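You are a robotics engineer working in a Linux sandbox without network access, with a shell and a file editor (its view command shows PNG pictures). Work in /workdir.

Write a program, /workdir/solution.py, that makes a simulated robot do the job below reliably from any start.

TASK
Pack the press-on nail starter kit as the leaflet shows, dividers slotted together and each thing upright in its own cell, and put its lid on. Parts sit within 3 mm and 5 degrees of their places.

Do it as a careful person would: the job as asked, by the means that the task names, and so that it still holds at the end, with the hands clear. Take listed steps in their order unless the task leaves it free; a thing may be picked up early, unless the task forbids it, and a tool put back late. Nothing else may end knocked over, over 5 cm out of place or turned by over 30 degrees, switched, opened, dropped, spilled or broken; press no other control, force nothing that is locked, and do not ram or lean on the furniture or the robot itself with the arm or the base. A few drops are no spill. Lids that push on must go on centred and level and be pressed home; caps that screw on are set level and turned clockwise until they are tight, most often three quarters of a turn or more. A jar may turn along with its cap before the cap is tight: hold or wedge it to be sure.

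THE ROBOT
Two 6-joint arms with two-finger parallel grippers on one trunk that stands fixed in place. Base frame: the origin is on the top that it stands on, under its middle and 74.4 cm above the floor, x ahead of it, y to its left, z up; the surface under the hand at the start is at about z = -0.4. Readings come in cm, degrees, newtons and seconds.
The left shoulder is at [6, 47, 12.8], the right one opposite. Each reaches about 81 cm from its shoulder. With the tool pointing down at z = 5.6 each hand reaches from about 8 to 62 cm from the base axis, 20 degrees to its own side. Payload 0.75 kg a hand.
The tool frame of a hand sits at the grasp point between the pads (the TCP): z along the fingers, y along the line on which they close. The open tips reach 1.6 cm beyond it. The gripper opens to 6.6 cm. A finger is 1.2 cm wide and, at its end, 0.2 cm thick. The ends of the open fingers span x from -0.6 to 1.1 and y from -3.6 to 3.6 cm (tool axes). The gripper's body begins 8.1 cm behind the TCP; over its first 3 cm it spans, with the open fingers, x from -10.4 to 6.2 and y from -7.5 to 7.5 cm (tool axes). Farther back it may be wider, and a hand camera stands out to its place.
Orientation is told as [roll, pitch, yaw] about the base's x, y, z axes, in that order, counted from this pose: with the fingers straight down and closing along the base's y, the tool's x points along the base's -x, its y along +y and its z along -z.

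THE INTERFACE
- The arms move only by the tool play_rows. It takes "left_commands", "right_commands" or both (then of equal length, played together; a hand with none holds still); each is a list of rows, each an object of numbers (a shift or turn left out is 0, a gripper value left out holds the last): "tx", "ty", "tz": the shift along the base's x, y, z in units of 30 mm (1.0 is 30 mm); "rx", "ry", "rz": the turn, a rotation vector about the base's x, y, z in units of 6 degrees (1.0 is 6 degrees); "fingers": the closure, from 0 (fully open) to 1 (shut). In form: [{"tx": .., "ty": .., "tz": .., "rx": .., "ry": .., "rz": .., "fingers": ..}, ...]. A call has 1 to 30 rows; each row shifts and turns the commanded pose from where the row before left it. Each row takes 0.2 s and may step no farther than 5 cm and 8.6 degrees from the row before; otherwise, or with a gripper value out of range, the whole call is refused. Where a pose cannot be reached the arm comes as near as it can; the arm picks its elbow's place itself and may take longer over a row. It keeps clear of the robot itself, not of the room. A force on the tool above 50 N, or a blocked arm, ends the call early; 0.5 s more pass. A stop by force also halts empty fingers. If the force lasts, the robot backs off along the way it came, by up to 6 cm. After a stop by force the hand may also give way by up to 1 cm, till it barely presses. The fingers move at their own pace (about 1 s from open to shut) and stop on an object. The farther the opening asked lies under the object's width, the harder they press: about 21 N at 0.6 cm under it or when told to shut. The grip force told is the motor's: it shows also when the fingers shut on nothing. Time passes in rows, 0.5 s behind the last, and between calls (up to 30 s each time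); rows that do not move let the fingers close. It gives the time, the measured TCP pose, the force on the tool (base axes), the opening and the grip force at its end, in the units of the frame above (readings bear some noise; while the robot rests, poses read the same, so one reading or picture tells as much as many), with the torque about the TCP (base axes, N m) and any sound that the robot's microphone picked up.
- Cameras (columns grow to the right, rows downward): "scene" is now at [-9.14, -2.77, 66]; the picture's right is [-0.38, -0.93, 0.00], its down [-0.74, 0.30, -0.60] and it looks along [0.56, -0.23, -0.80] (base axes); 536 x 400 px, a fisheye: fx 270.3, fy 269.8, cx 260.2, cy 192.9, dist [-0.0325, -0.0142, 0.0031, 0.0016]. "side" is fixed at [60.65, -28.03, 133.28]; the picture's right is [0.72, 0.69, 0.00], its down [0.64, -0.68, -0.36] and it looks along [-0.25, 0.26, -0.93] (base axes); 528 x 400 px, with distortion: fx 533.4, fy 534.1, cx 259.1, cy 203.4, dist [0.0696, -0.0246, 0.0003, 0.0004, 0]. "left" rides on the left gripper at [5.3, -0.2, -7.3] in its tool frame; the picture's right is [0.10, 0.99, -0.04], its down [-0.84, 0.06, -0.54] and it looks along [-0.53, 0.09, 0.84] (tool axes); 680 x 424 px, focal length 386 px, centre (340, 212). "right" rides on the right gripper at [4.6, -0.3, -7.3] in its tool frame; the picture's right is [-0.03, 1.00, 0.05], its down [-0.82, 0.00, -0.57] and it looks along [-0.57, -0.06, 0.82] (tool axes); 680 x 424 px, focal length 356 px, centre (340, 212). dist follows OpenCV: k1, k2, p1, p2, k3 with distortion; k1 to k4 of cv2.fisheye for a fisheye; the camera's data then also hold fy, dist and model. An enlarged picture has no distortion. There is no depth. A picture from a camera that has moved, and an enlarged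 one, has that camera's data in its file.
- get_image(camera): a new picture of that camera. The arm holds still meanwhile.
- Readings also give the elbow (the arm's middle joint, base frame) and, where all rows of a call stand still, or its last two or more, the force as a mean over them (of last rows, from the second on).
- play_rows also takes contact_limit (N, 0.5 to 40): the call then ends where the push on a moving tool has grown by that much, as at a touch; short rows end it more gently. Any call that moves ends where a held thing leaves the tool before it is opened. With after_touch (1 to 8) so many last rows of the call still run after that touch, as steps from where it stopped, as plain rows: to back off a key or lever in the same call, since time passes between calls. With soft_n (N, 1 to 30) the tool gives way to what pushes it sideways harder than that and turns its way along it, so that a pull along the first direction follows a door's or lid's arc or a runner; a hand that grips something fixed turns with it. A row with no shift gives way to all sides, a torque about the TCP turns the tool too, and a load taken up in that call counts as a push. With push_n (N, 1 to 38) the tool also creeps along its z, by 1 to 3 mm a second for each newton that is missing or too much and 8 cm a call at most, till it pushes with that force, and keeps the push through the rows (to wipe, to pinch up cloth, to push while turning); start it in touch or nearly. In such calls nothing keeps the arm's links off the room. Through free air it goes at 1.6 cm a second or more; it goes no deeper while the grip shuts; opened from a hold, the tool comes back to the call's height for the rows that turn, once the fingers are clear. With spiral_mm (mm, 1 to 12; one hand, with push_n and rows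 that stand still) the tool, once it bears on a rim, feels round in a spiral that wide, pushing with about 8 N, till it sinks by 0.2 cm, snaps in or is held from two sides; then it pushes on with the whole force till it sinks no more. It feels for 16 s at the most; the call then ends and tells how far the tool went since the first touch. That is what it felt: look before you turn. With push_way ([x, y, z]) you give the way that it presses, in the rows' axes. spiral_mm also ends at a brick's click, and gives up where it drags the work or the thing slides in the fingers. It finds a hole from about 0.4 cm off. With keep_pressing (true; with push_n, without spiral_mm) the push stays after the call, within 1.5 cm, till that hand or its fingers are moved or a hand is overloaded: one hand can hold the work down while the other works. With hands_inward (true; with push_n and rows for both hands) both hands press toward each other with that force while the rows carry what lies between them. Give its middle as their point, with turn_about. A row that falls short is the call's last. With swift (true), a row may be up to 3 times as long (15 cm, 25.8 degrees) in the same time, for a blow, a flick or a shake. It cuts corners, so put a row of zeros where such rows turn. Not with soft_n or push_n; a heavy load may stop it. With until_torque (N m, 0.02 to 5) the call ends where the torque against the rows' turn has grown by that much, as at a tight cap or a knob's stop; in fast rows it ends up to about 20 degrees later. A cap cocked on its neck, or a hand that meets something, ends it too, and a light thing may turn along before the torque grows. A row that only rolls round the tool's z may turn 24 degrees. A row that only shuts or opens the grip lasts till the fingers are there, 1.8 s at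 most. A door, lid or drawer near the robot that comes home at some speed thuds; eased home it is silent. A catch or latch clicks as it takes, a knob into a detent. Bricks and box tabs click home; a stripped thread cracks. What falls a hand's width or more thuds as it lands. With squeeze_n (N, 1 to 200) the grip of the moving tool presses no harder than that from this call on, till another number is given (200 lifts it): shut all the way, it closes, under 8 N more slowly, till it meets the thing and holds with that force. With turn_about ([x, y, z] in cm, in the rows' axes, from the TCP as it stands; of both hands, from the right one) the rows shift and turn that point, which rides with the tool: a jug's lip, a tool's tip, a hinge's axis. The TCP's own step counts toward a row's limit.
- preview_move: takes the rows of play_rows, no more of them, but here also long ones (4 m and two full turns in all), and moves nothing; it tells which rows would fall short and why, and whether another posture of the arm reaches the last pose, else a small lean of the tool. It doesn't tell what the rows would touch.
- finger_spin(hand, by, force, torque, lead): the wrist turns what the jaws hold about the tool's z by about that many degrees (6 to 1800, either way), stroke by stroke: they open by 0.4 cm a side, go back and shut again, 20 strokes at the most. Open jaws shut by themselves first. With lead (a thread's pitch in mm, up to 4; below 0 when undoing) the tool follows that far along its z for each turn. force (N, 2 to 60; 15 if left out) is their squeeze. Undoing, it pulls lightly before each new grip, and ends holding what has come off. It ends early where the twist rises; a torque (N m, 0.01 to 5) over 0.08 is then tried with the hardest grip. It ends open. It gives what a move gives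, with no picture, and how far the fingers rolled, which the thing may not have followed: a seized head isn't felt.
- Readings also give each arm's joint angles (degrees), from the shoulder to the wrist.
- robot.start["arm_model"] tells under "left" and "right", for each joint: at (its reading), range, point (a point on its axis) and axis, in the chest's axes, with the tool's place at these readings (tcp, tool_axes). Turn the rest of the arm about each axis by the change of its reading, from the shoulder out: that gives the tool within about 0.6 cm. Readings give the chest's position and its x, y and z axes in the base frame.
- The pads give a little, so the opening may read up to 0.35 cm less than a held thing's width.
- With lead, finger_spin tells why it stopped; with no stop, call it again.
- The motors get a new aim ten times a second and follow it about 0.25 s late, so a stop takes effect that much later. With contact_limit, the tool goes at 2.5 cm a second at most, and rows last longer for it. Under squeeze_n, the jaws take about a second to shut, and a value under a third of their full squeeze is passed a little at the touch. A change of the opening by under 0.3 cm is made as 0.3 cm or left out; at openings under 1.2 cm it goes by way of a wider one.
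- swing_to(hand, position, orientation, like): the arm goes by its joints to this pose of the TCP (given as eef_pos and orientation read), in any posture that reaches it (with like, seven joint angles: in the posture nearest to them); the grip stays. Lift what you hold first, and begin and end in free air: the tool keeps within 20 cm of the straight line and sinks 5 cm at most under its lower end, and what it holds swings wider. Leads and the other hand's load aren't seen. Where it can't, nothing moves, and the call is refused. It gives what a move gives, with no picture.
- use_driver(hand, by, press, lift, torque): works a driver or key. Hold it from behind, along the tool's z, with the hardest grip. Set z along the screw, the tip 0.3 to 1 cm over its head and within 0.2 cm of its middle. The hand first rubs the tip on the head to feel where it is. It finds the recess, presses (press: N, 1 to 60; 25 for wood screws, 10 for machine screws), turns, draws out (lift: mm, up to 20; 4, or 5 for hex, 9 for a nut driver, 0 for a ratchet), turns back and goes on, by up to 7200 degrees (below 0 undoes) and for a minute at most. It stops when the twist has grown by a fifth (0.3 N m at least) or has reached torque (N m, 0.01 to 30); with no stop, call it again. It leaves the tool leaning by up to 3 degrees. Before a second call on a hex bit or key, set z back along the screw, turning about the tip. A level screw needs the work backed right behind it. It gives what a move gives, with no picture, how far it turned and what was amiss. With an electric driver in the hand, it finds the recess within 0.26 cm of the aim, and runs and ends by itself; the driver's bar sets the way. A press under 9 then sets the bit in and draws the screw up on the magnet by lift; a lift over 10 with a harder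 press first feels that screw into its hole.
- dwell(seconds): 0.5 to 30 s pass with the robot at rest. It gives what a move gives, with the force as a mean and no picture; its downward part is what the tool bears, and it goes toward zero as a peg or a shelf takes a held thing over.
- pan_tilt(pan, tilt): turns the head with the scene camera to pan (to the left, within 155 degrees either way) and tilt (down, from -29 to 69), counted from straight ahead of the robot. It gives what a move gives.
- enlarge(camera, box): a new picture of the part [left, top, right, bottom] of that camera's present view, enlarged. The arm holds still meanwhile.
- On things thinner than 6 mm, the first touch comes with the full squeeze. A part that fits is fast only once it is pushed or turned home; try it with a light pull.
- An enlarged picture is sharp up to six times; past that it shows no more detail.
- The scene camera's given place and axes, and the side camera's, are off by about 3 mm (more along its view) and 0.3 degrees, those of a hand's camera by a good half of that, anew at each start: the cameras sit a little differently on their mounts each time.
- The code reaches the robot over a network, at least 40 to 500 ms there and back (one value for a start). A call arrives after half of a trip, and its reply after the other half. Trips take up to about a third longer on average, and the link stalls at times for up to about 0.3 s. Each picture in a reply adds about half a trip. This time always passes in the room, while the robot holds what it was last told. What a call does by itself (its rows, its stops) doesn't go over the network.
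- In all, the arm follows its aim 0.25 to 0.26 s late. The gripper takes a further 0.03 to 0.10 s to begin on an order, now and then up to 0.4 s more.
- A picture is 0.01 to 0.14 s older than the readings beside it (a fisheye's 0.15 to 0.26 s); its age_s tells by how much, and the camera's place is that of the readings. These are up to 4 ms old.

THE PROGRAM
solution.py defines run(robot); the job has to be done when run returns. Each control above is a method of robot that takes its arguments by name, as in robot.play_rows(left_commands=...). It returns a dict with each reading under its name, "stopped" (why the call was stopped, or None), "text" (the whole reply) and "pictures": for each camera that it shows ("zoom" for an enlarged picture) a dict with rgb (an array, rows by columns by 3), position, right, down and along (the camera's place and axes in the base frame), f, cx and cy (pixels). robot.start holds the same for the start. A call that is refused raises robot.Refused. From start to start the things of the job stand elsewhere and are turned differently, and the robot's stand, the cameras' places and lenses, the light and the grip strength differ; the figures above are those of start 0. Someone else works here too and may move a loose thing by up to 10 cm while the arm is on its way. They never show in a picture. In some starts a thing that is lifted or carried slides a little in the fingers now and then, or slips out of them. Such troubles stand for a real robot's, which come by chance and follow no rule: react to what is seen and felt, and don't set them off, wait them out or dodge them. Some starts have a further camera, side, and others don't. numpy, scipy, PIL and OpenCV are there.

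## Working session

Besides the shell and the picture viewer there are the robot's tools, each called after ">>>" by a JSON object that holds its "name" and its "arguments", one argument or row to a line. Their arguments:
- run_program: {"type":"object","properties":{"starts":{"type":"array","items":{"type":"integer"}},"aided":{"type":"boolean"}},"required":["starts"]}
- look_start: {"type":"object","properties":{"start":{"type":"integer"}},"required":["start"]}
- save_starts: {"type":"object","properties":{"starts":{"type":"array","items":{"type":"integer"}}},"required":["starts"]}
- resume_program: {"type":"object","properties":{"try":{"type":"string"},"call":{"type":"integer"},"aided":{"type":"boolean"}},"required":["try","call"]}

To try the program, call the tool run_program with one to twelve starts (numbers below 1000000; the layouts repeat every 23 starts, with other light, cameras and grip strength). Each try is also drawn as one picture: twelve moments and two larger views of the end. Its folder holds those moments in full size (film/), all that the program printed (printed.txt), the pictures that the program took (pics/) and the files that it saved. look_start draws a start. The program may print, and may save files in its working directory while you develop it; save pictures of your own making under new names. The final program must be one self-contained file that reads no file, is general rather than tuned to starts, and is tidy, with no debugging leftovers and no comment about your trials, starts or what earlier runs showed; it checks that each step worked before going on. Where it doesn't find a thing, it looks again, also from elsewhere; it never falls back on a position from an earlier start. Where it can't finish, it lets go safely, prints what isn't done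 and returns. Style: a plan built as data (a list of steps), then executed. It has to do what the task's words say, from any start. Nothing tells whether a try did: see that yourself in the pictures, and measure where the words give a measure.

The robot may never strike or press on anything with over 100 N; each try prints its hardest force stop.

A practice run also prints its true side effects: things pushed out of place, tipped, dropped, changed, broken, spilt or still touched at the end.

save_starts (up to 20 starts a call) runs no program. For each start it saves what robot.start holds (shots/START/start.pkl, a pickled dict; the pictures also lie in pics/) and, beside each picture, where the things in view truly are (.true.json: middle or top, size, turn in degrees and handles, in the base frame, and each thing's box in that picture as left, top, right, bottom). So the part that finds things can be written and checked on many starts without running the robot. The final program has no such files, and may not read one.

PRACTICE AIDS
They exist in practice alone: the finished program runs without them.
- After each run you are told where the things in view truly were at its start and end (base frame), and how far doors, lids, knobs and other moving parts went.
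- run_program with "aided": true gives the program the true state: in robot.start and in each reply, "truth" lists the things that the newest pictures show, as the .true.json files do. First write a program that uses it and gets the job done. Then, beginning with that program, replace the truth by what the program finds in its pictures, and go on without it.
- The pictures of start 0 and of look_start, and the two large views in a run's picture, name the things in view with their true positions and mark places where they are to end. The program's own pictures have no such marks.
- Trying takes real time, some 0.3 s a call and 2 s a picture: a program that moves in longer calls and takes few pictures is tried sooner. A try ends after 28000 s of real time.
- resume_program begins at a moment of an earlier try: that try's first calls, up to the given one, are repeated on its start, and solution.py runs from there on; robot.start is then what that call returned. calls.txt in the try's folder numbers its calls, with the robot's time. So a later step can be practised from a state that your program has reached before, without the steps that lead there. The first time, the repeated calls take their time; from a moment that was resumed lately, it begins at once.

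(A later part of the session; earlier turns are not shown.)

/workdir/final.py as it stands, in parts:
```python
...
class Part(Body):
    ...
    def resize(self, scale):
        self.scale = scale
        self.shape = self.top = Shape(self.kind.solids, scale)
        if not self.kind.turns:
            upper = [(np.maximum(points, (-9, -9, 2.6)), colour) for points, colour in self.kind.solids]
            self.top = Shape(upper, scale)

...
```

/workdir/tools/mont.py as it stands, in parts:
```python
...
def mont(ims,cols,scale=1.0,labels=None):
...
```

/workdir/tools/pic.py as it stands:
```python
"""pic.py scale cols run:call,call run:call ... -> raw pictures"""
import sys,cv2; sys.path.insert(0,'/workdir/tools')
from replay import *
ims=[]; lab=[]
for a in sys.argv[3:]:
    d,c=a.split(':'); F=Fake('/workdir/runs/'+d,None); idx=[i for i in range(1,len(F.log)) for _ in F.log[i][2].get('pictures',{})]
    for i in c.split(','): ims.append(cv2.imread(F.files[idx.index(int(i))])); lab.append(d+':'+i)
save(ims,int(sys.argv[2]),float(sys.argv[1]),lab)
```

>>> {"name": "run_program", "arguments": {
  "starts": [130,131,132,133,134,135,136,137,138,139]
}}

```text
start 130: the program ran to its end; ended at 1136 s after 666 calls; force stops 0; side effects: none; picture: runs/028_start130/film.png
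truly, at the start (base frame, cm): starter kit box middle [33.9, -5.4, 3.0], turned -104.0 degrees; long divider middle [25.6, 21.3, 1.9], turned 79.0 degrees; short divider middle [30.3, 15.8, 1.9], turned 78.0 degrees; upper tier middle [23.2, -26.6, 1.9], turned 88.0 degrees; short divider middle [36.1, 26.7, 1.9], turned -101.0 degrees; short divider middle [35.1, 14.6, 1.9], turned 72.0 degrees; bow lid middle [35.8, -30.2, 2.3], turned -98.0 degrees; mini glue bottle middle [45.9, 9.6, 3.1], turned -101.0 degrees; mini oil bottle middle [41.7, 23.3, 3.1], turned -101.0 degrees; mini buffer block middle [39.4, 12.0, 3.1], turned -19.0 degrees; mini lotion bottle middle [49.5, 28.2, 3.1], turned -101.0 degrees; base coat bottle middle [48.3, 15.4, 3.1], turned 14.0 degrees; top coat bottle middle [43.0, 29.5, 3.1], turned -101.0 degrees; mini remover bottle middle [49.1, 22.1, 3.1], turned -74.0 degrees; glitter vial middle [39.3, 17.3, 3.1], turned -151.0 degrees; nail case middle [16.0, -5.8, 1.3], turned -97.0 degrees
truly, at the end (base frame, cm): starter kit box middle [34.9, -6.0, 3.0], turned -106.0 degrees; long divider middle [34.9, -6.0, 1.7], turned 74.0 degrees; short divider middle [33.7, -10.4, 1.7], turned -16.0 degrees; upper tier middle [34.9, -6.0, 7.3], turned 74.0 degrees; short divider middle [34.9, -6.1, 1.7], turned 164.0 degrees; short divider middle [36.2, -1.7, 1.7], turned -16.0 degrees; bow lid middle [34.9, -6.1, 9.0], turned 74.0 degrees; mini glue bottle middle [38.9, -0.2, 2.9], turned -103.0 degrees; mini oil bottle middle [37.6, -4.5, 2.9], turned -146.0 degrees; mini buffer block middle [36.4, -8.9, 2.9], turned -16.0 degrees; mini lotion bottle middle [35.2, -13.2, 2.9], turned -178.0 degrees; base coat bottle middle [34.7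, 1.0, 2.9], turned -3.0 degrees; top coat bottle middle [33.3, -3.3, 2.9], turned -131.0 degrees; mini remover bottle middle [32.0, -7.6, 2.9], turned -74.0 degrees; glitter vial middle [30.9, -12.0, 2.9], turned -123.0 degrees; nail case middle [36.2, -1.6, 7.5], turned -106.0 degrees
wall 1380 cpu 116

start 131: the program ran to its end; ended at 1164 s after 773 calls; force stops 0; side effects: none; picture: runs/028_start131/film.png
truly, at the start (base frame, cm): starter kit box middle [38.0, -13.8, 3.2], turned -81.0 degrees; long divider middle [27.8, 12.6, 2.1], turned 82.0 degrees; short divider middle [31.4, 7.0, 2.1], turned 86.0 degrees; upper tier middle [44.3, -38.4, 2.1], turned 91.0 degrees; short divider middle [36.8, 18.1, 2.1], turned -94.0 degrees; short divider middle [35.7, 7.8, 2.1], turned -58.0 degrees; bow lid middle [30.0, -38.2, 2.4], turned 87.0 degrees; mini glue bottle middle [48.2, 2.7, 3.2], turned -94.0 degrees; mini oil bottle middle [58.0, 11.4, 2.6], turned -87.0 degrees; mini buffer block middle [43.1, 2.7, 3.2], turned -37.0 degrees; mini lotion bottle middle [49.6, 21.1, 3.2], turned -94.0 degrees; base coat bottle middle [38.9, 8.2, 3.2], turned -127.0 degrees; top coat bottle middle [43.1, 21.6, 3.2], turned -94.0 degrees; mini remover bottle middle [49.1, 14.9, 3.2], turned -94.0 degrees; glitter vial middle [47.8, 8.1, 3.2], turned -47.0 degrees; nail case middle [22.5, -18.9, 1.5], turned 88.0 degrees
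truly, at the end (base frame, cm): starter kit box middle [38.4, -13.5, 3.2], turned -82.0 degrees; long divider middle [38.4, -13.5, 1.9], turned -82.0 degrees; short divider middle [37.8, -9.1, 1.9], turned 9.0 degrees; upper tier middle [38.4, -13.5, 7.3], turned 98.0 degrees; short divider middle [38.4, -13.5, 1.9], turned -171.0 degrees; short divider middle [39.1, -17.8, 1.9], turned 8.0 degrees; bow lid middle [38.5, -13.4, 9.0], turned 98.0 degrees; mini glue bottle middle [39.6, -6.6, 3.0], turned -86.0 degrees; mini oil bottle middle [40.3, -11.0, 3.0], turned -96.0 degrees; mini buffer block middle [40.9, -15.4, 3.0], turned -82.0 degrees; mini lotion bottle middle [41.5, -19.7, 3.0], turned -133.0 degrees; base coat bottle middle [35.2, -7.2, 3.0], turned -60.0 degrees; top coat bottle middle [35.9, -11.7, 3.0], turned -41.0 degrees; mini remover bottle middle [36.7, -16.0, 3.0], turned -100.0 degrees; glitter vial middle [37.2, -20.3, 3.0], turned 52.0 degrees; nail case middle [37.8, -9.2, 7.5], turned -82.0 degrees
wall 1479 cpu 157

start 132: the program ran to its end; ended at 876 s after 603 calls; force stops 0; side effects: none; picture: runs/028_start132/film.png
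truly, at the start (base frame, cm): starter kit box middle [29.5, 1.0, 2.9], turned -81.0 degrees; long divider middle [16.4, 20.1, 1.8], turned 106.0 degrees; short divider middle [19.3, 17.7, 1.8], turned 104.0 degrees; upper tier middle [44.0, -23.7, 1.8], turned -82.0 degrees; short divider middle [22.4, 28.9, 1.8], turned -77.0 degrees; short divider middle [24.3, 17.1, 1.8], turned 145.0 degrees; bow lid middle [31.5, -25.8, 2.2], turned 103.0 degrees; mini glue bottle middle [37.9, 17.6, 2.9], turned -77.0 degrees; mini oil bottle middle [28.2, 27.6, 2.9], turned -70.0 degrees; mini buffer block middle [29.5, 17.7, 2.9], turned 118.0 degrees; mini lotion bottle middle [33.8, 35.5, 2.9], turned -77.0 degrees; base coat bottle middle [26.8, 22.2, 2.9], turned 35.0 degrees; top coat bottle middle [27.4, 34.1, 2.9], turned -77.0 degrees; mini remover bottle middle [45.9, 28.4, 2.3], turned 161.0 degrees; glitter vial middle [36.3, 29.1, 2.9], turned -48.0 degrees; nail case middle [21.5, -9.8, 1.2], turned 102.0 degrees
truly, at the end (base frame, cm): starter kit box middle [30.3, 0.6, 2.9], turned -83.0 degrees; long divider middle [30.4, 0.6, 1.6], turned 97.0 degrees; short divider middle [29.9, 5.0, 1.6], turned -173.0 degrees; upper tier middle [30.3, 0.5, 7.0], turned -83.0 degrees; short divider middle [30.4, 0.5, 1.6], turned -173.0 degrees; short divider middle [30.9, -3.8, 1.6], turned -173.0 degrees; bow lid middle [30.3, 0.6, 8.7], turned 97.0 degrees; mini glue bottle middle [31.8, 7.4, 2.7], turned -70.0 degrees; mini oil bottle middle [32.2, 3.1, 2.7], turned -63.0 degrees; mini buffer block middle [32.7, -1.4, 2.7], turned 97.0 degrees; mini lotion bottle middle [33.3, -5.6, 2.7], turned -134.0 degrees; base coat bottle middle [27.4, 6.9, 2.7], turned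 -3.0 degrees; top coat bottle middle [28.0, 2.5, 2.7], turned -70.0 degrees; mini remover bottle middle [28.5, -1.9, 2.7], turned 152.0 degrees; glitter vial middle [29.0, -6.3, 2.7], turned -14.0 degrees; nail case middle [29.7, 4.9, 7.2], turned -83.0 degrees
wall 1162 cpu 110

start 133: the program ran to its end; ended at 978 s after 690 calls; force stops 0; side effects: none; picture: runs/028_start133/film.png
truly, at the start (base frame, cm): starter kit box middle [34.1, -5.0, 2.3], turned -90.0 degrees; long divider middle [17.9, 17.6, 1.2], turned -85.0 degrees; short divider middle [22.9, 13.5, 1.2], turned 95.0 degrees; upper tier middle [40.1, -30.1, 1.2], turned 93.0 degrees; short divider middle [26.6, 25.8, 1.2], turned -85.0 degrees; short divider middle [28.5, 14.8, 1.2], turned 100.0 degrees; bow lid middle [27.4, -30.7, 1.6], turned 92.0 degrees; mini glue bottle middle [40.9, 11.8, 2.4], turned -85.0 degrees; mini oil bottle middle [33.1, 24.0, 2.4], turned -85.0 degrees; mini buffer block middle [34.6, 17.6, 2.4], turned 161.0 degrees; mini lotion bottle middle [39.3, 30.9, 2.4], turned -85.0 degrees; base coat bottle middle [33.3, 10.4, 2.4], turned -160.0 degrees; top coat bottle middle [32.6, 30.4, 2.4], turned -85.0 degrees; mini remover bottle middle [51.9, 24.0, 1.8], turned -97.0 degrees; glitter vial middle [41.2, 21.0, 2.4], turned -118.0 degrees; nail case middle [18.3, -0.6, 0.5], turned 95.0 degrees
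truly, at the end (base frame, cm): starter kit box middle [34.9, -4.7, 2.3], turned -91.0 degrees; long divider middle [34.9, -4.7, 1.0], turned -91.0 degrees; short divider middle [34.9, -4.8, 1.0], turned -1.0 degrees; upper tier middle [34.8, -4.7, 6.6], turned 89.0 degrees; short divider middle [35.0, -0.2, 1.0], turned 179.0 degrees; short divider middle [34.9, -9.3, 1.0], turned -1.0 degrees; bow lid middle [34.8, -4.6, 8.3], turned 89.0 degrees; mini glue bottle middle [37.3, 2.1, 2.2], turned -85.0 degrees; mini oil bottle middle [37.1, -2.4, 2.2], turned -114.0 degrees; mini buffer block middle [37.2, -7.0, 2.2], turned 180.0 degrees; mini lotion bottle middle [37.0, -11.7, 2.2], turned -175.0 degrees; base coat bottle middle [32.8, 2.1, 2.2], turned -160.0 degrees; top coat bottle middle [32.7, -2.5, 2.2], turned -102.0 degrees; mini remover bottle middle [32.6, -6.9, 2.2], turned -84.0 degrees; glitter vial middle [32.5, -11.6, 2.2], turned -89.0 degrees; nail case middle [34.8, -0.2, 6.8], turned -91.0 degrees
wall 1246 cpu 123

start 134: the program ran to its end; ended at 956 s after 683 calls; force stops 0; side effects: none; picture: runs/028_start134/film.png
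truly, at the start (base frame, cm): starter kit box middle [33.5, -2.7, 3.0], turned -108.0 degrees; long divider middle [25.8, 22.5, 1.9], turned 81.0 degrees; short divider middle [30.4, 17.3, 1.9], turned 78.0 degrees; upper tier middle [22.3, -27.4, 1.9], turned -96.0 degrees; short divider middle [35.8, 28.0, 1.9], turned -99.0 degrees; short divider middle [35.1, 18.0, 1.9], turned 90.0 degrees; bow lid middle [36.8, -28.0, 2.3], turned -99.0 degrees; mini glue bottle middle [45.7, 11.9, 3.0], turned -99.0 degrees; mini oil bottle middle [42.8, 24.3, 3.0], turned -105.0 degrees; mini buffer block middle [40.6, 20.7, 3.0], turned -32.0 degrees; mini lotion bottle middle [48.2, 19.3, 3.0], turned 121.0 degrees; base coat bottle middle [39.3, 13.0, 3.0], turned 16.0 degrees; top coat bottle middle [42.3, 30.9, 3.0], turned -99.0 degrees; mini remover bottle middle [47.6, 23.8, 3.0], turned -99.0 degrees; glitter vial middle [58.3, 19.4, 2.4], turned -96.0 degrees; nail case middle [21.1, 3.7, 1.4], turned 89.0 degrees
truly, at the end (base frame, cm): starter kit box middle [33.9, -2.9, 3.0], turned -111.0 degrees; long divider middle [33.9, -2.9, 1.7], turned 69.0 degrees; short divider middle [33.9, -2.9, 1.7], turned -21.0 degrees; upper tier middle [34.0, -2.9, 7.1], turned -111.0 degrees; short divider middle [32.4, -7.0, 1.7], turned 159.0 degrees; short divider middle [35.5, 1.2, 1.7], turned -20.0 degrees; bow lid middle [34.0, -2.9, 8.7], turned 69.0 degrees; mini glue bottle middle [38.1, 2.4, 2.8], turned -74.0 degrees; mini oil bottle middle [36.8, -1.7, 2.8], turned -141.0 degrees; mini buffer block middle [35.2, -5.7, 2.8], turned -110.0 degrees; mini lotion bottle middle [33.7, -9.8, 2.8], turned 56.0 degrees; base coat bottle middle [34.2, 3.8, 2.8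], turned -5.0 degrees; top coat bottle middle [32.7, -0.1, 2.8], turned -120.0 degrees; mini remover bottle middle [31.2, -4.2, 2.8], turned -120.0 degrees; glitter vial middle [29.5, -8.2, 2.8], turned -132.0 degrees; nail case middle [35.5, 1.1, 7.3], turned -111.0 degrees
wall 1329 cpu 196

start 135: the program ran to its end; ended at 840 s after 629 calls; force stops 0; side effects: none; picture: runs/028_start135/film.png
truly, at the start (base frame, cm): starter kit box middle [30.6, 0.7, 3.0], turned -93.0 degrees; long divider middle [17.3, 22.9, 1.9], turned 99.0 degrees; short divider middle [21.8, 20.2, 1.9], turned 97.0 degrees; upper tier middle [38.9, -24.1, 1.9], turned 104.0 degrees; short divider middle [24.4, 32.2, 1.9], turned -85.0 degrees; short divider middle [25.5, 20.5, 1.9], turned 95.0 degrees; bow lid middle [26.0, -24.7, 2.3], turned 99.0 degrees; mini glue bottle middle [38.6, 18.7, 3.1], turned -85.0 degrees; mini oil bottle middle [48.5, 30.0, 2.5], turned 175.0 degrees; mini buffer block middle [29.8, 27.6, 3.1], turned -69.0 degrees; mini lotion bottle middle [36.8, 37.4, 3.1], turned -85.0 degrees; base coat bottle middle [31.1, 18.3, 3.1], turned 26.0 degrees; top coat bottle middle [30.2, 36.8, 3.1], turned -85.0 degrees; mini remover bottle middle [37.4, 31.1, 3.1], turned -85.0 degrees; glitter vial middle [39.6, 23.8, 3.1], turned -35.0 degrees; nail case middle [17.8, 5.5, 1.3], turned -83.0 degrees
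truly, at the end (base frame, cm): starter kit box middle [31.1, 0.2, 3.0], turned -93.0 degrees; long divider middle [31.2, 0.2, 1.7], turned 87.0 degrees; short divider middle [30.9, -4.3, 1.7], turned -3.0 degrees; upper tier middle [31.2, 0.3, 7.3], turned 87.0 degrees; short divider middle [31.4, 4.7, 1.7], turned 177.0 degrees; short divider middle [31.2, 0.1, 1.7], turned -3.0 degrees; bow lid middle [31.3, 0.2, 8.9], turned -93.0 degrees; mini glue bottle middle [33.8, 6.9, 2.9], turned -88.0 degrees; mini oil bottle middle [33.6, 2.2, 2.9], turned 82.0 degrees; mini buffer block middle [33.3, -2.1, 2.9], turned -92.0 degrees; mini lotion bottle middle [33.0, -6.6, 2.9], turned -147.0 degrees; base coat bottle middle [29.3, 7.0, 2.9], turned -21.0 degrees; top coat bottle middle [29.2, 2.5, 2.9], turned -88.0 degrees; mini remover bottle middle [28.8, -2.0, 2.9], turned -88.0 degrees; glitter vial middle [28.5, -6.4, 2.9], turned -55.0 degrees; nail case middle [31.5, 4.8, 7.5], turned -93.0 degrees
wall 1124 cpu 110

start 136: the program ran to its end; ended at 882 s after 610 calls; force stops 0; side effects: none; picture: runs/028_start136/film.png
truly, at the start (base frame, cm): starter kit box middle [26.1, -1.8, 2.9], turned -102.0 degrees; long divider middle [13.5, 21.0, 1.8], turned 91.0 degrees; short divider middle [19.5, 16.2, 1.8], turned 88.0 degrees; upper tier middle [32.9, -24.6, 1.8], turned 91.0 degrees; short divider middle [22.6, 28.7, 1.8], turned -89.0 degrees; short divider middle [24.4, 16.9, 1.8], turned 89.0 degrees; bow lid middle [20.5, -26.8, 2.2], turned 91.0 degrees; mini glue bottle middle [36.0, 14.0, 3.0], turned -89.0 degrees; mini oil bottle middle [45.1, 24.4, 2.4], turned 114.0 degrees; mini buffer block middle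 [35.8, 18.8, 3.0], turned 112.0 degrees; mini lotion bottle middle [35.5, 33.0, 3.0], turned -89.0 degrees; base coat bottle middle [28.6, 14.6, 3.0], turned -141.0 degrees; top coat bottle middle [28.8, 32.9, 3.0], turned -89.0 degrees; mini remover bottle middle [35.7, 26.7, 3.0], turned -89.0 degrees; glitter vial middle [29.3, 19.9, 3.0], turned -100.0 degrees; nail case middle [12.1, -7.8, 1.2], turned 92.0 degrees
truly, at the end (base frame, cm): starter kit box middle [26.8, -2.2, 2.9], turned -102.0 degrees; short divider middle [26.8, -2.2, 1.6], turned -12.0 degrees; upper tier middle [26.7, -2.2, 7.2], turned 78.0 degrees; short divider middle [25.9, -6.7, 1.6], turned 167.0 degrees; short divider middle [27.8, 2.2, 1.6], turned -12.0 degrees; bow lid middle [26.7, -2.2, 8.9], turned -102.0 degrees; mini glue bottle middle [30.6, 3.9, 2.8], turned -101.0 degrees; mini oil bottle middle [29.6, -0.6, 2.8], turned 104.0 degrees; mini buffer block middle [28.5, -5.0, 2.8], turned 77.0 degrees; mini lotion bottle middle [27.5, -9.3, 2.8], turned -161.0 degrees; base coat bottle middle [26.1, 4.8, 2.8], turned 161.0 degrees; top coat bottle middle [25.1, 0.5, 2.8], turned -87.0 degrees; mini remover bottle middle [24.1, -3.9, 2.8], turned -100.0 degrees; glitter vial middle [23.2, -8.4, 2.8], turned -53.0 degrees; nail case middle [27.8, 2.1, 7.4], turned -103.0 degrees; nail case middle [25.8, -6.5, 7.4], turned -103.0 degrees
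wall 1149 cpu 113

start 137: the program ran to its end; ended at 1109 s after 762 calls; force stops 0; side effects: none; picture: runs/028_start137/film.png
truly, at the start (base frame, cm): starter kit box middle [30.6, 1.2, 2.3], turned -109.0 degrees; long divider middle [24.5, 24.2, 1.3], turned 77.0 degrees; short divider middle [29.4, 17.0, 1.3], turned -78.0 degrees; upper tier middle [33.5, -27.1, 1.3], turned 83.0 degrees; short divider middle [34.6, 29.2, 1.3], turned -103.0 degrees; short divider middle [32.2, 18.2, 1.3], turned 97.0 degrees; bow lid middle [17.8, -25.7, 1.7], turned 82.0 degrees; mini glue bottle middle [43.5, 12.7, 2.4], turned -103.0 degrees; mini oil bottle middle [39.1, 25.1, 2.4], turned -91.0 degrees; mini buffer block middle [36.1, 14.8, 2.4], turned -39.0 degrees; mini lotion bottle middle [47.4, 30.2, 2.4], turned -103.0 degrees; base coat bottle middle [38.4, 18.5, 2.4], turned -25.0 degrees; top coat bottle middle [41.2, 31.6, 2.4], turned -103.0 degrees; mini remover bottle middle [46.6, 19.6, 2.4], turned -174.0 degrees; glitter vial middle [55.6, 19.1, 1.8], turned 100.0 degrees; nail case middle [17.2, -3.2, 0.7], turned 78.0 degrees
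truly, at the end (base frame, cm): starter kit box middle [31.9, 0.3, 2.3], turned -109.0 degrees; long divider middle [32.0, 0.3, 1.1], turned 71.0 degrees; short divider middle [30.6, -3.8, 1.1], turned 161.0 degrees; upper tier middle [32.0, 0.3, 6.4], turned 71.0 degrees; short divider middle [32.0, 0.3, 1.1], turned 161.0 degrees; short divider middle [33.4, 4.4, 1.1], turned -19.0 degrees; bow lid middle [32.0, 0.3, 8.0], turned -109.0 degrees; mini glue bottle middle [36.1, 5.8, 2.2], turned -123.0 degrees; mini oil bottle middle [34.8, 1.6, 2.2], turned -111.0 degrees; mini lotion bottle middle [31.9, -6.6, 2.2], turned 179.0 degrees; base coat bottle middle [32.0, 7.1, 2.2], turned -90.0 degrees; top coat bottle middle [30.8, 3.1, 2.2], turned -105.0 degrees; mini remover bottle middle [29.4, -1.0, 2.2], turned -179.0 degrees; glitter vial middle [27.8, -5.0, 2.2], turned 50.0 degrees; nail case middle [33.4, 4.3, 6.6], turned -109.0 degrees; nail case middle [30.6, -3.6, 6.6], turned -110.0 degrees
wall 1510 cpu 256

start 138: the program ran to its end; ended at 802 s after 625 calls; force stops 0; side effects: none; picture: runs/028_start138/film.png
truly, at the start (base frame, cm): starter kit box middle [34.3, 2.1, 2.7], turned -92.0 degrees; long divider middle [28.4, 27.1, 1.7], turned 65.0 degrees; short divider middle [31.6, 21.0, 1.7], turned -74.0 degrees; upper tier middle [20.2, -21.1, 1.6], turned 85.0 degrees; short divider middle [38.6, 30.9, 1.7], turned -104.0 degrees; short divider middle [35.9, 20.0, 1.7], turned 76.0 degrees; bow lid middle [32.5, -25.5, 2.0], turned 76.0 degrees; mini glue bottle middle [47.2, 14.2, 2.7], turned -104.0 degrees; mini oil bottle middle [45.1, 24.8, 2.7], turned -123.0 degrees; mini buffer block middle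 [39.6, 23.1, 2.7], turned -14.0 degrees; mini lotion bottle middle [51.5, 31.8, 2.7], turned -104.0 degrees; base coat bottle middle [39.4, 16.9, 2.7], turned -102.0 degrees; top coat bottle middle [60.9, 21.2, 2.2], turned -153.0 degrees; mini remover bottle middle [50.1, 25.9, 2.7], turned -104.0 degrees; glitter vial middle [48.7, 19.6, 2.7], turned -119.0 degrees; nail case middle [21.6, 11.1, 1.1], turned 74.0 degrees
truly, at the end (base frame, cm): starter kit box middle [35.0, 2.0, 2.7], turned -92.0 degrees; long divider middle [35.0, 1.9, 1.5], turned 88.0 degrees; short divider middle [35.2, 6.2, 1.5], turned 178.0 degrees; upper tier middle [35.1, 2.0, 6.8], turned 88.0 degrees; short divider middle [35.0, 1.9, 1.5], turned 178.0 degrees; short divider middle [34.9, -2.4, 1.5], turned 178.0 degrees; bow lid middle [35.2, 2.1, 8.4], turned 88.0 degrees; mini glue bottle middle [37.4, 8.3, 2.5], turned -166.0 degrees; mini oil bottle middle [37.3, 3.9, 2.5], turned -124.0 degrees; mini buffer block middle [37.0, -0.3, 2.5], turned -1.0 degrees; mini lotion bottle middle [36.9, -4.7, 2.5], turned -150.0 degrees; base coat bottle middle [33.2, 8.5, 2.5], turned -150.0 degrees; top coat bottle middle [32.9, 4.2, 2.5], turned 114.0 degrees; mini remover bottle middle [32.8, -0.1, 2.5], turned -106.0 degrees; glitter vial middle [32.6, -4.5, 2.5], turned -122.0 degrees; nail case middle [35.3, 6.2, 7.0], turned -92.0 degrees
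wall 1099 cpu 123

start 139: the program ran to its end; ended at 1064 s after 612 calls; force stops 0; side effects: none; picture: runs/028_start139/film.png
truly, at the start (base frame, cm): starter kit box middle [31.8, -2.4, 3.0], turned -100.0 degrees; long divider middle [24.6, 22.5, 2.0], turned 84.0 degrees; short divider middle [27.9, 20.9, 2.0], turned -79.0 degrees; upper tier middle [31.3, -29.6, 1.9], turned 75.0 degrees; short divider middle [35.6, 28.4, 2.0], turned -105.0 degrees; short divider middle [31.5, 17.0, 2.0], turned 73.0 degrees; bow lid middle [18.8, -25.2, 2.3], turned 87.0 degrees; mini glue bottle middle [44.2, 11.0, 3.1], turned -105.0 degrees; mini oil bottle middle [61.5, 14.8, 2.5], turned -120.0 degrees; mini buffer block middle [46.8, 17.7, 3.1], turned 68.0 degrees; mini lotion bottle middle [48.9, 29.0, 3.1], turned -105.0 degrees; base coat bottle middle [37.6, 14.6, 3.1], turned -117.0 degrees; top coat bottle middle [42.5, 30.7, 3.1], turned -105.0 degrees; mini remover bottle middle [47.3, 23.0, 3.1], turned -105.0 degrees; glitter vial middle [37.8, 19.9, 3.1], turned 155.0 degrees; nail case middle [20.0, 6.3, 1.4], turned 74.0 degrees
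truly, at the end (base frame, cm): starter kit box middle [32.1, -2.5, 3.0], turned -101.0 degrees; long divider middle [32.2, -2.5, 1.8], turned 79.0 degrees; short divider middle [33.0, 1.9, 1.8], turned 169.0 degrees; upper tier middle [32.2, -2.5, 7.2], turned 79.0 degrees; short divider middle [32.2, -2.5, 1.8], turned 169.0 degrees; short divider middle [31.3, -6.9, 1.8], turned -11.0 degrees; bow lid middle [32.2, -2.6, 8.9], turned -101.0 degrees; mini glue bottle middle [35.6, 3.7, 2.9], turned -101.0 degrees; mini oil bottle middle [34.6, -0.8, 2.9], turned -87.0 degrees; mini buffer block middle [33.9, -5.1, 2.9], turned 79.0 degrees; mini lotion bottle middle [33.0, -9.5, 2.9], turned -160.0 degrees; base coat bottle middle [31.4, 4.5, 2.9], turned -129.0 degrees; top coat bottle middle [30.4, 0.1, 2.9], turned -114.0 degrees; mini remover bottle middle [29.6, -4.3, 2.9], turned -115.0 degrees; glitter vial middle [28.6, -8.7, 2.9], turned -142.0 degrees; nail case middle [33.0, 1.8, 7.4], turned -101.0 degrees
wall 1273 cpu 116
```

```bash
cd /workdir && cat tools/chk.py; python3 tools/chk.py <<'EOF'
130 34.9 -6.0 -106 38.9 -0.2 37.6 -4.5 36.4 -8.9 35.2 -13.2 34.7 1.0 33.3 -3.3 32.0 -7.6 30.9 -12.0
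131 38.4 -13.5 -82 39.6 -6.6 40.3 -11.0 40.9 -15.4 41.5 -19.7 35.2 -7.2 35.9 -11.7 36.7 -16.0 37.2 -20.3
132 30.3 0.6 -83 31.8 7.4 32.2 3.1 32.7 -1.4 33.3 -5.6 27.4 6.9 28.0 2.5 28.5 -1.9 29.0 -6.3
133 34.9 -4.7 -91 37.3 2.1 37.1 -2.4 37.2 -7.0 37.0 -11.7 32.8 2.1 32.7 -2.5 32.6 -6.9 32.5 -11.6
134 33.9 -2.9 -111 38.1 2.4 36.8 -1.7 35.2 -5.7 33.7 -9.8 34.2 3.8 32.7 -0.1 31.2 -4.2 29.5 -8.2
135 31.1 0.2 -93 33.8 6.9 33.6 2.2 33.3 -2.1 33.0 -6.6 29.3 7.0 29.2 2.5 28.8 -2.0 28.5 -6.4
136 26.8 -2.2 -102 30.6 3.9 29.6 -0.6 28.5 -5.0 27.5 -9.3 26.1 4.8 25.1 0.5 24.1 -3.9 23.2 -8.4
137 31.9 0.3 -109 36.1 5.8 34.8 1.6 33.3 -2.45 31.9 -6.6 32.0 7.1 30.8 3.1 29.4 -1.0 27.8 -5.0
138 35.0 2.0 -92 37.4 8.3 37.3 3.9 37.0 -0.3 36.9 -4.7 33.2 8.5 32.9 4.2 32.8 -0.1 32.6 -4.5
139 32.1 -2.5 -101 35.6 3.7 34.6 -0.8 33.9 -5.1 33.0 -9.5 31.4 4.5 30.4 0.1 29.6 -4.3 28.6 -8.7
EOF
for d in runs/028_*; do echo "== $d $(cat $d/printed.txt | tr '\n' ' ')"; grep -E "TROUBLE|HUNT|CRASH|SLIDE|SOUND|STOPPED" $d/trace.txt | cut -c1-110; done; python3 - <<'EOF'
import cv2,glob,numpy as np,sys
sys.path.insert(0,'/workdir/tools'); from mont import mont
print(sorted(glob.glob('/workdir/runs/028_start130/film/*'))[-4:])
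EOF
```

```text
"""stdin lines: start boxx boxy yaw, then x y pairs of cell things (in order, any may be missing); the scale is fitted"""
import sys,numpy as np
G=np.array([((k%4-1.5)*4.6,2.3-4.6*(k//4)) for k in range(8)])
for l in sys.stdin:
    v=np.array(l.split(),float); a=np.radians(v[3]); P=(v[4:].reshape(-1,2)-v[1:3])@np.array([[np.cos(a),-np.sin(a)],[np.sin(a),np.cos(a)]])
    k=np.linalg.norm(P[:,None]-G*.95,axis=2).argmin(1); s=np.sum(P*G[k])/np.sum(G[k]**2)
    print(int(v[0]),''.join(map(str,k)),'scale %.3f'%s,np.round(10*np.linalg.norm(P-s*G[k],axis=1),1))
130 01234567 scale 0.979 [0.8 1.  1.2 0.8 1.6 1.  1.3 1.3]
131 01234567 scale 0.958 [0.8 0.3 0.3 0.4 1.2 0.8 1.8 0.8]
132 01234567 scale 0.954 [1.2 0.6 1.  0.7 0.9 1.5 1.2 1.2]
133 01234567 scale 0.992 [0.  1.3 0.6 1.3 1.  1.3 0.5 1. ]
134 01234567 scale 0.938 [1.4 1.2 0.6 1.4 1.1 0.4 1.1 0.7]
135 01234567 scale 0.974 [1.5 1.9 1.  0.3 0.9 2.3 1.  0.1]
136 01234567 scale 0.982 [1.9 1.8 1.3 1.  1.4 0.4 0.4 0.5]
137 01234567 scale 0.937 [1.  1.6 0.6 1.1 0.4 2.4 2.4 1.2]
138 01234567 scale 0.939 [1.  2.  1.1 1.5 1.4 0.4 0.4 1. ]
139 01234567 scale 0.970 [0.7 1.3 0.4 0.1 2.1 0.7 1.2 0.7]
== runs/028_start130 wall 1380 cpu 116 
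605   SLIDE 1>0/0 [1 0 -6|0 -2 0]
== runs/028_start131 wall 1479 cpu 157 
620   SLIDE 1>0/0 [0 0 -6|0 0 0]
711   SLIDE 1>0/0 [0 0 -5|0 0 0]
== runs/028_start132 wall 1162 cpu 110 
== runs/028_start133 wall 1246 cpu 123 
674   SLIDE 1>0/0 [0 0 -6|0 0 0]
== runs/028_start134 wall 1329 cpu 196 
109   SLIDE 1>0/0 [-2 0 3|0 2 0]
168 TROUBLE the short divider 3 is not where it was
192 HUNT sho 4 p79 [36.9, 18.9, 0.2] tilt 89
204 TROUBLE handover
== runs/028_start135 wall 1124 cpu 110 
== runs/028_start136 wall 1149 cpu 113 
73   SLIDE 1>0/0 [1 0 -2|0 -4 0]
== runs/028_start137 wall 1510 cpu 256 
76 HUNT sho 4 p1 [36.5, 17.8, 4.5] tilt 82
83 HUNT sho 7 p2 [32.4, 17.8, 1.3] tilt 133
90 HUNT sho 10 p10 [32.0, 18.2, 1.5] tilt 0
99 HUNT sho 13 p18 [32.0, 18.2, 1.5] tilt 0
106 HUNT sho 16 p8 [32.4, 17.4, 1.2] tilt 24
== runs/028_start138 wall 1099 cpu 123 
== runs/028_start139 wall 1273 cpu 116 
['/workdir/runs/028_start130/film/08_722s.png', '/workdir/runs/028_start130/film/09_853s.png', '/workdir/runs/028_start130/film/10_998s.png', '/workdir/runs/028_start130/film/11_1136s.png']
```

```bash
cd /workdir && sed -n 11,32p runs/028_start137/trace.txt | cut -c1-200; echo; sed -n '/^9[0-9] STOCK/,/^2[3-4][0-9] /p' runs/028_start134/trace.txt | cut -c1-160 | head -50; ls runs/028_start134 runs/028_start134/film; python3 - <<'EOF'
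import cv2,glob,numpy as np,sys
sys.path.insert(0,'/workdir/tools'); from mont import mont
ims=[];L=[]
for d in sorted(glob.glob('/workdir/runs/028_*')):
    f=sorted(glob.glob(d+'/pics/*.png'),key=lambda f:int(f.split('/')[-1].split('_')[0]))[-1]
    ims.append(cv2.resize(cv2.imread(f),(380,380))); L.append(d[-3:])
cv2.imwrite('/workdir/pics/m.png',mont(ims,5,1,L))
EOF
```

```text
53 DIV
55 SEEK sho [34.5, 29.1, 1.5] head 59 hand 35 clarity 54 col 37 share 100 lit 0.0
57 SEEK sho [32.0, 18.1, 1.5] head 56 hand 22 clarity 60 col 25 share 100 lit -0.3
59 SEEK sho [29.3, 17.0, 1.5] head 42 hand 39 clarity 74 col 52 share 100 lit 0.0
61 SEEK sho [22.4, 7.2, 1.6] head 27 hand 0 clarity 42 col 57 share 100 lit 0.2
63 SEEK sho [21.2, 11.8, 1.1] head 21 hand 12 clarity 21 col 56 share 100 lit 0.2
65 SEEK sho [21.3, 1.5, 1.6] head 41 hand 14 clarity 46 col 61 share 100 lit 0.2
68 SEEK sho [20.1, -6.2, 0.8] head 37 hand 6 clarity 30 col 53 share 100 lit 0.2
76 HUNT sho 4 p1 [36.5, 17.8, 4.5] tilt 82
83 HUNT sho 7 p2 [32.4, 17.8, 1.3] tilt 133
90 HUNT sho 10 p10 [32.0, 18.2, 1.5] tilt 0
99 HUNT sho 13 p18 [32.0, 18.2, 1.5] tilt 0
106 HUNT sho 16 p8 [32.4, 17.4, 1.2] tilt 24
106 STOCK missing [] moved [('short divider 1', [34.5, 29.1, 1.5], 1.0), ('short divider 2', [29.3, 17.0, 1.5], 1.0), ('short divider 3', [32.0, 18.1, 1.5], 1.0)]
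106 STEP long divider
106 pick left 0.15 tilt 0 (25 27 yaw 77 bend 123) (32 4 yaw 71 bend 67)
110  look  lon 71/83 p69  col[0, 82]
114   grip 0.14
117  look  lon 55/81 
120  look  box 47/66 p52 lon 70/67 rel[-2 0 71|0 0 14]
125  look  box[1 0 0|0 0 0] 58/71 p57 lon 61/61 rel[0 1 45|0 -1 0]
130  look  box 50/74 p59 lon 38/64 rel[-1 0 23|0 1 0]

96 STOCK missing [] moved [] lon[0 0 0|0 0 0]p0
96 STEP short divider 1
96 pick left 1.65 tilt 12 (31 20 yaw 78 bend 96) (35 -3 yaw -18 bend 44)
99  look  sho 94/72 p58  col[49, 92]
103   grip 0.17
106  look  sho 34/77 
109   SLIDE 1>0/0 [-2 0 3|0 2 0]
109  look  box 69/78 p66 sho[-1 0 -2|0 1 0] 50/73 rel[1 2 80|0 1 -20]
116  look  box 58/78 p66 sho 58/75 rel[-1 0 44|0 -1 0]
121  look  box 53/76 p64 sho 59/50 rel[-1 0 23|0 0 0]
125  look  box 58/68 p56 sho 80/- rel[-2 0 9|0 0 0]
126   letgo
131  look  box 66/74 p64 sho 67/70 rel[0 0 0|0 0 0] col[32, 75]
131 STEP short divider 2
131 pick left 4.53 tilt 24 (36 31 yaw 81 bend 101) (34 -7 yaw -19 bend 42)
134  look  sho 88/64 p54  col[46, 91]
139   grip 0.16
142  look  sho 25/69 
145  look  box 74/75 p65 sho[-1 0 0|0 1 0] 61/58 rel[0 3 76|0 1 -20]
151  look  box 62/71 p56 sho 60/- rel[0 0 45|0 0 0]
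155  look  box 56/70 p49 sho 62/- rel[0 0 24|0 0 0]
159  look  box 48/63 p44 sho 67/- rel[0 0 10|0 0 0]
160   letgo
165  look  box 68/74 p60 sho 70/69 rel[0 0 0|0 0 -1] col[37, 67]
165 STEP short divider 3
165 pick left 0.30 tilt 0 (35 17 yaw 90 bend 89) (33 2 yaw -19 bend 55)
168 TROUBLE the short divider 3 is not where it was
168  look  sho  p8 
179 DIV 62(193) 73(56) 82(49)
181 SEEK sho [22.6, 11.0, 0.8] head 35 hand 13 clarity 17 col 69 share 100 lit 0.2
183 SEEK sho [23.0, 1.7, 1.6] head 28 hand 7 clarity 21 col 32 share 74 lit 0.0
185 SEEK sho [24.2, 7.6, 1.1] head 15 hand 7 clarity 23 col 58 share 92 lit 0.2
192 HUNT sho 4 p79 [36.9, 18.9, 0.2] tilt 89
192 STOCK missing [] moved [] sho[0 0 0|0 0 0]p0 sho[0 0 0|0 0 -1]p0 sho[-53 163 2|-76 56 -56]p15
192 STEP short divider 3
192 pick left 5.06 tilt 90 (37 17 yaw 89 bend 87) (21 1 yaw 9 bend 95)
196  look  sho 88/62  col[24, 72]
201   grip 3.00
204  look  sho[0 0 0|0 0 1] 65/68 
204 TROUBLE handover
207  look [-1 -2 -1|0 0 0] sho 70/62 
210  look  sho 67/63  col[59, 73]
217   grip 0.17
222  look  sho 32/78 
226  look  box 72/78 p67 sho 86/88 rel[1 0 78|1 0 20]
232  look  box 61/75 p65 sho 82/77 rel[0 0 44|0 -1 1]
runs/028_start134:
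calls.txt
film
film.png
log.pkl
pics
printed.txt
solution.py
trace.txt

runs/028_start134/film:
00_0s.png
01_46s.png
02_88s.png
03_112s.png
04_158s.png
05_204s.png
06_301s.png
07_401s.png
08_558s.png
09_689s.png
10_904s.png
11_956s.png
```

View /workdir/pics/m.png

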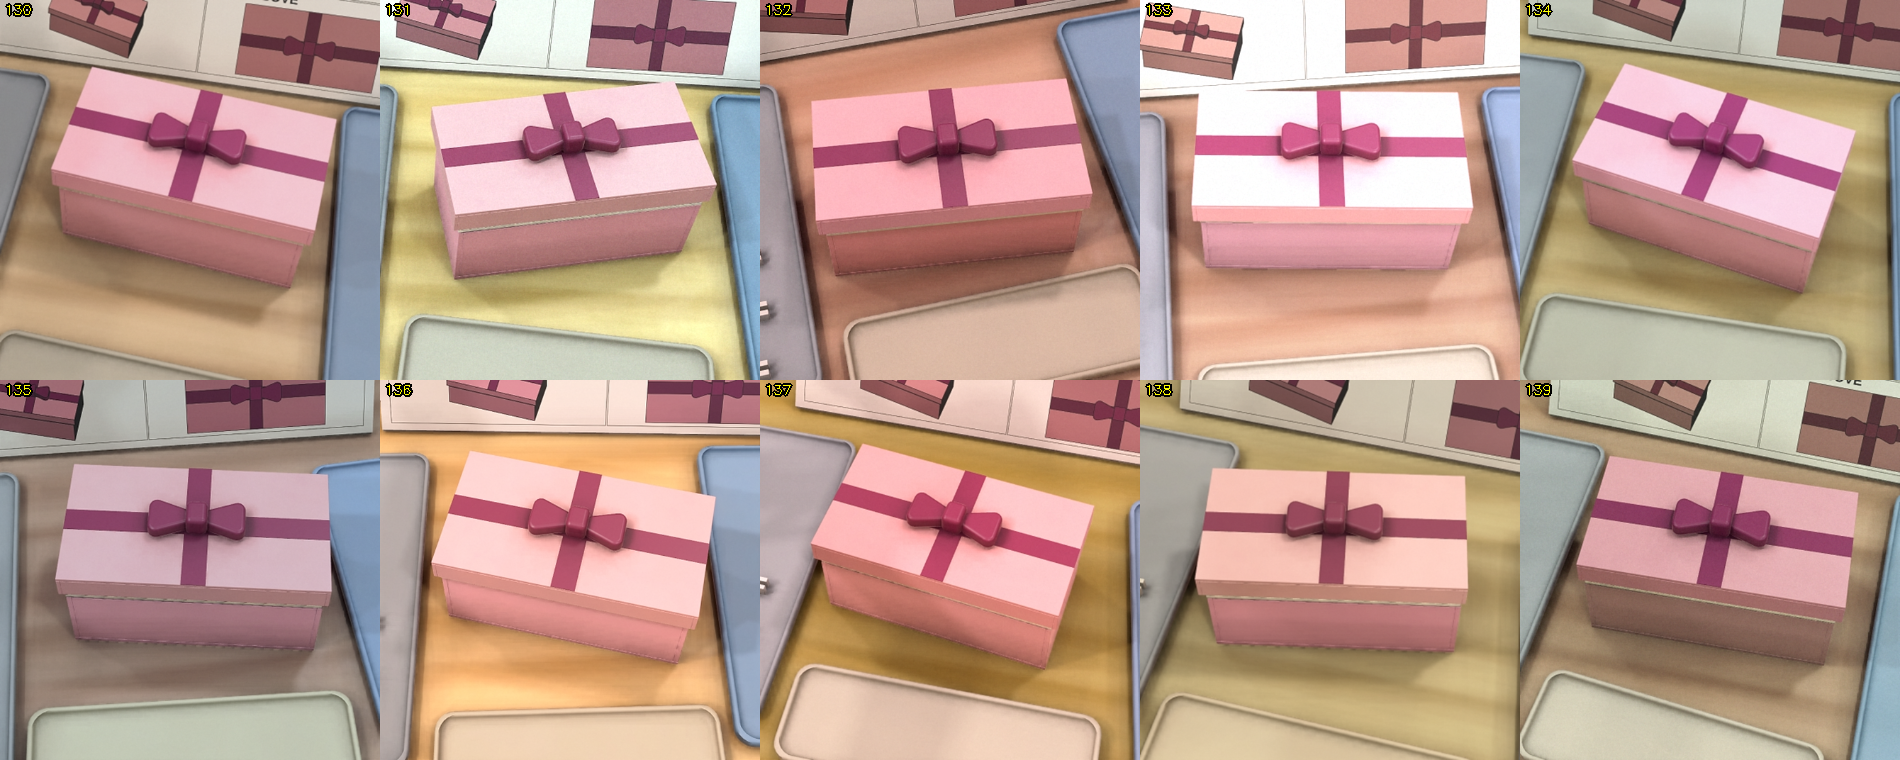

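```bash
cd /workdir && python3 tools/pic.py 0.7 3 028_start134:98,99,105,106,108,133,141,167,168
```

```text
written
```

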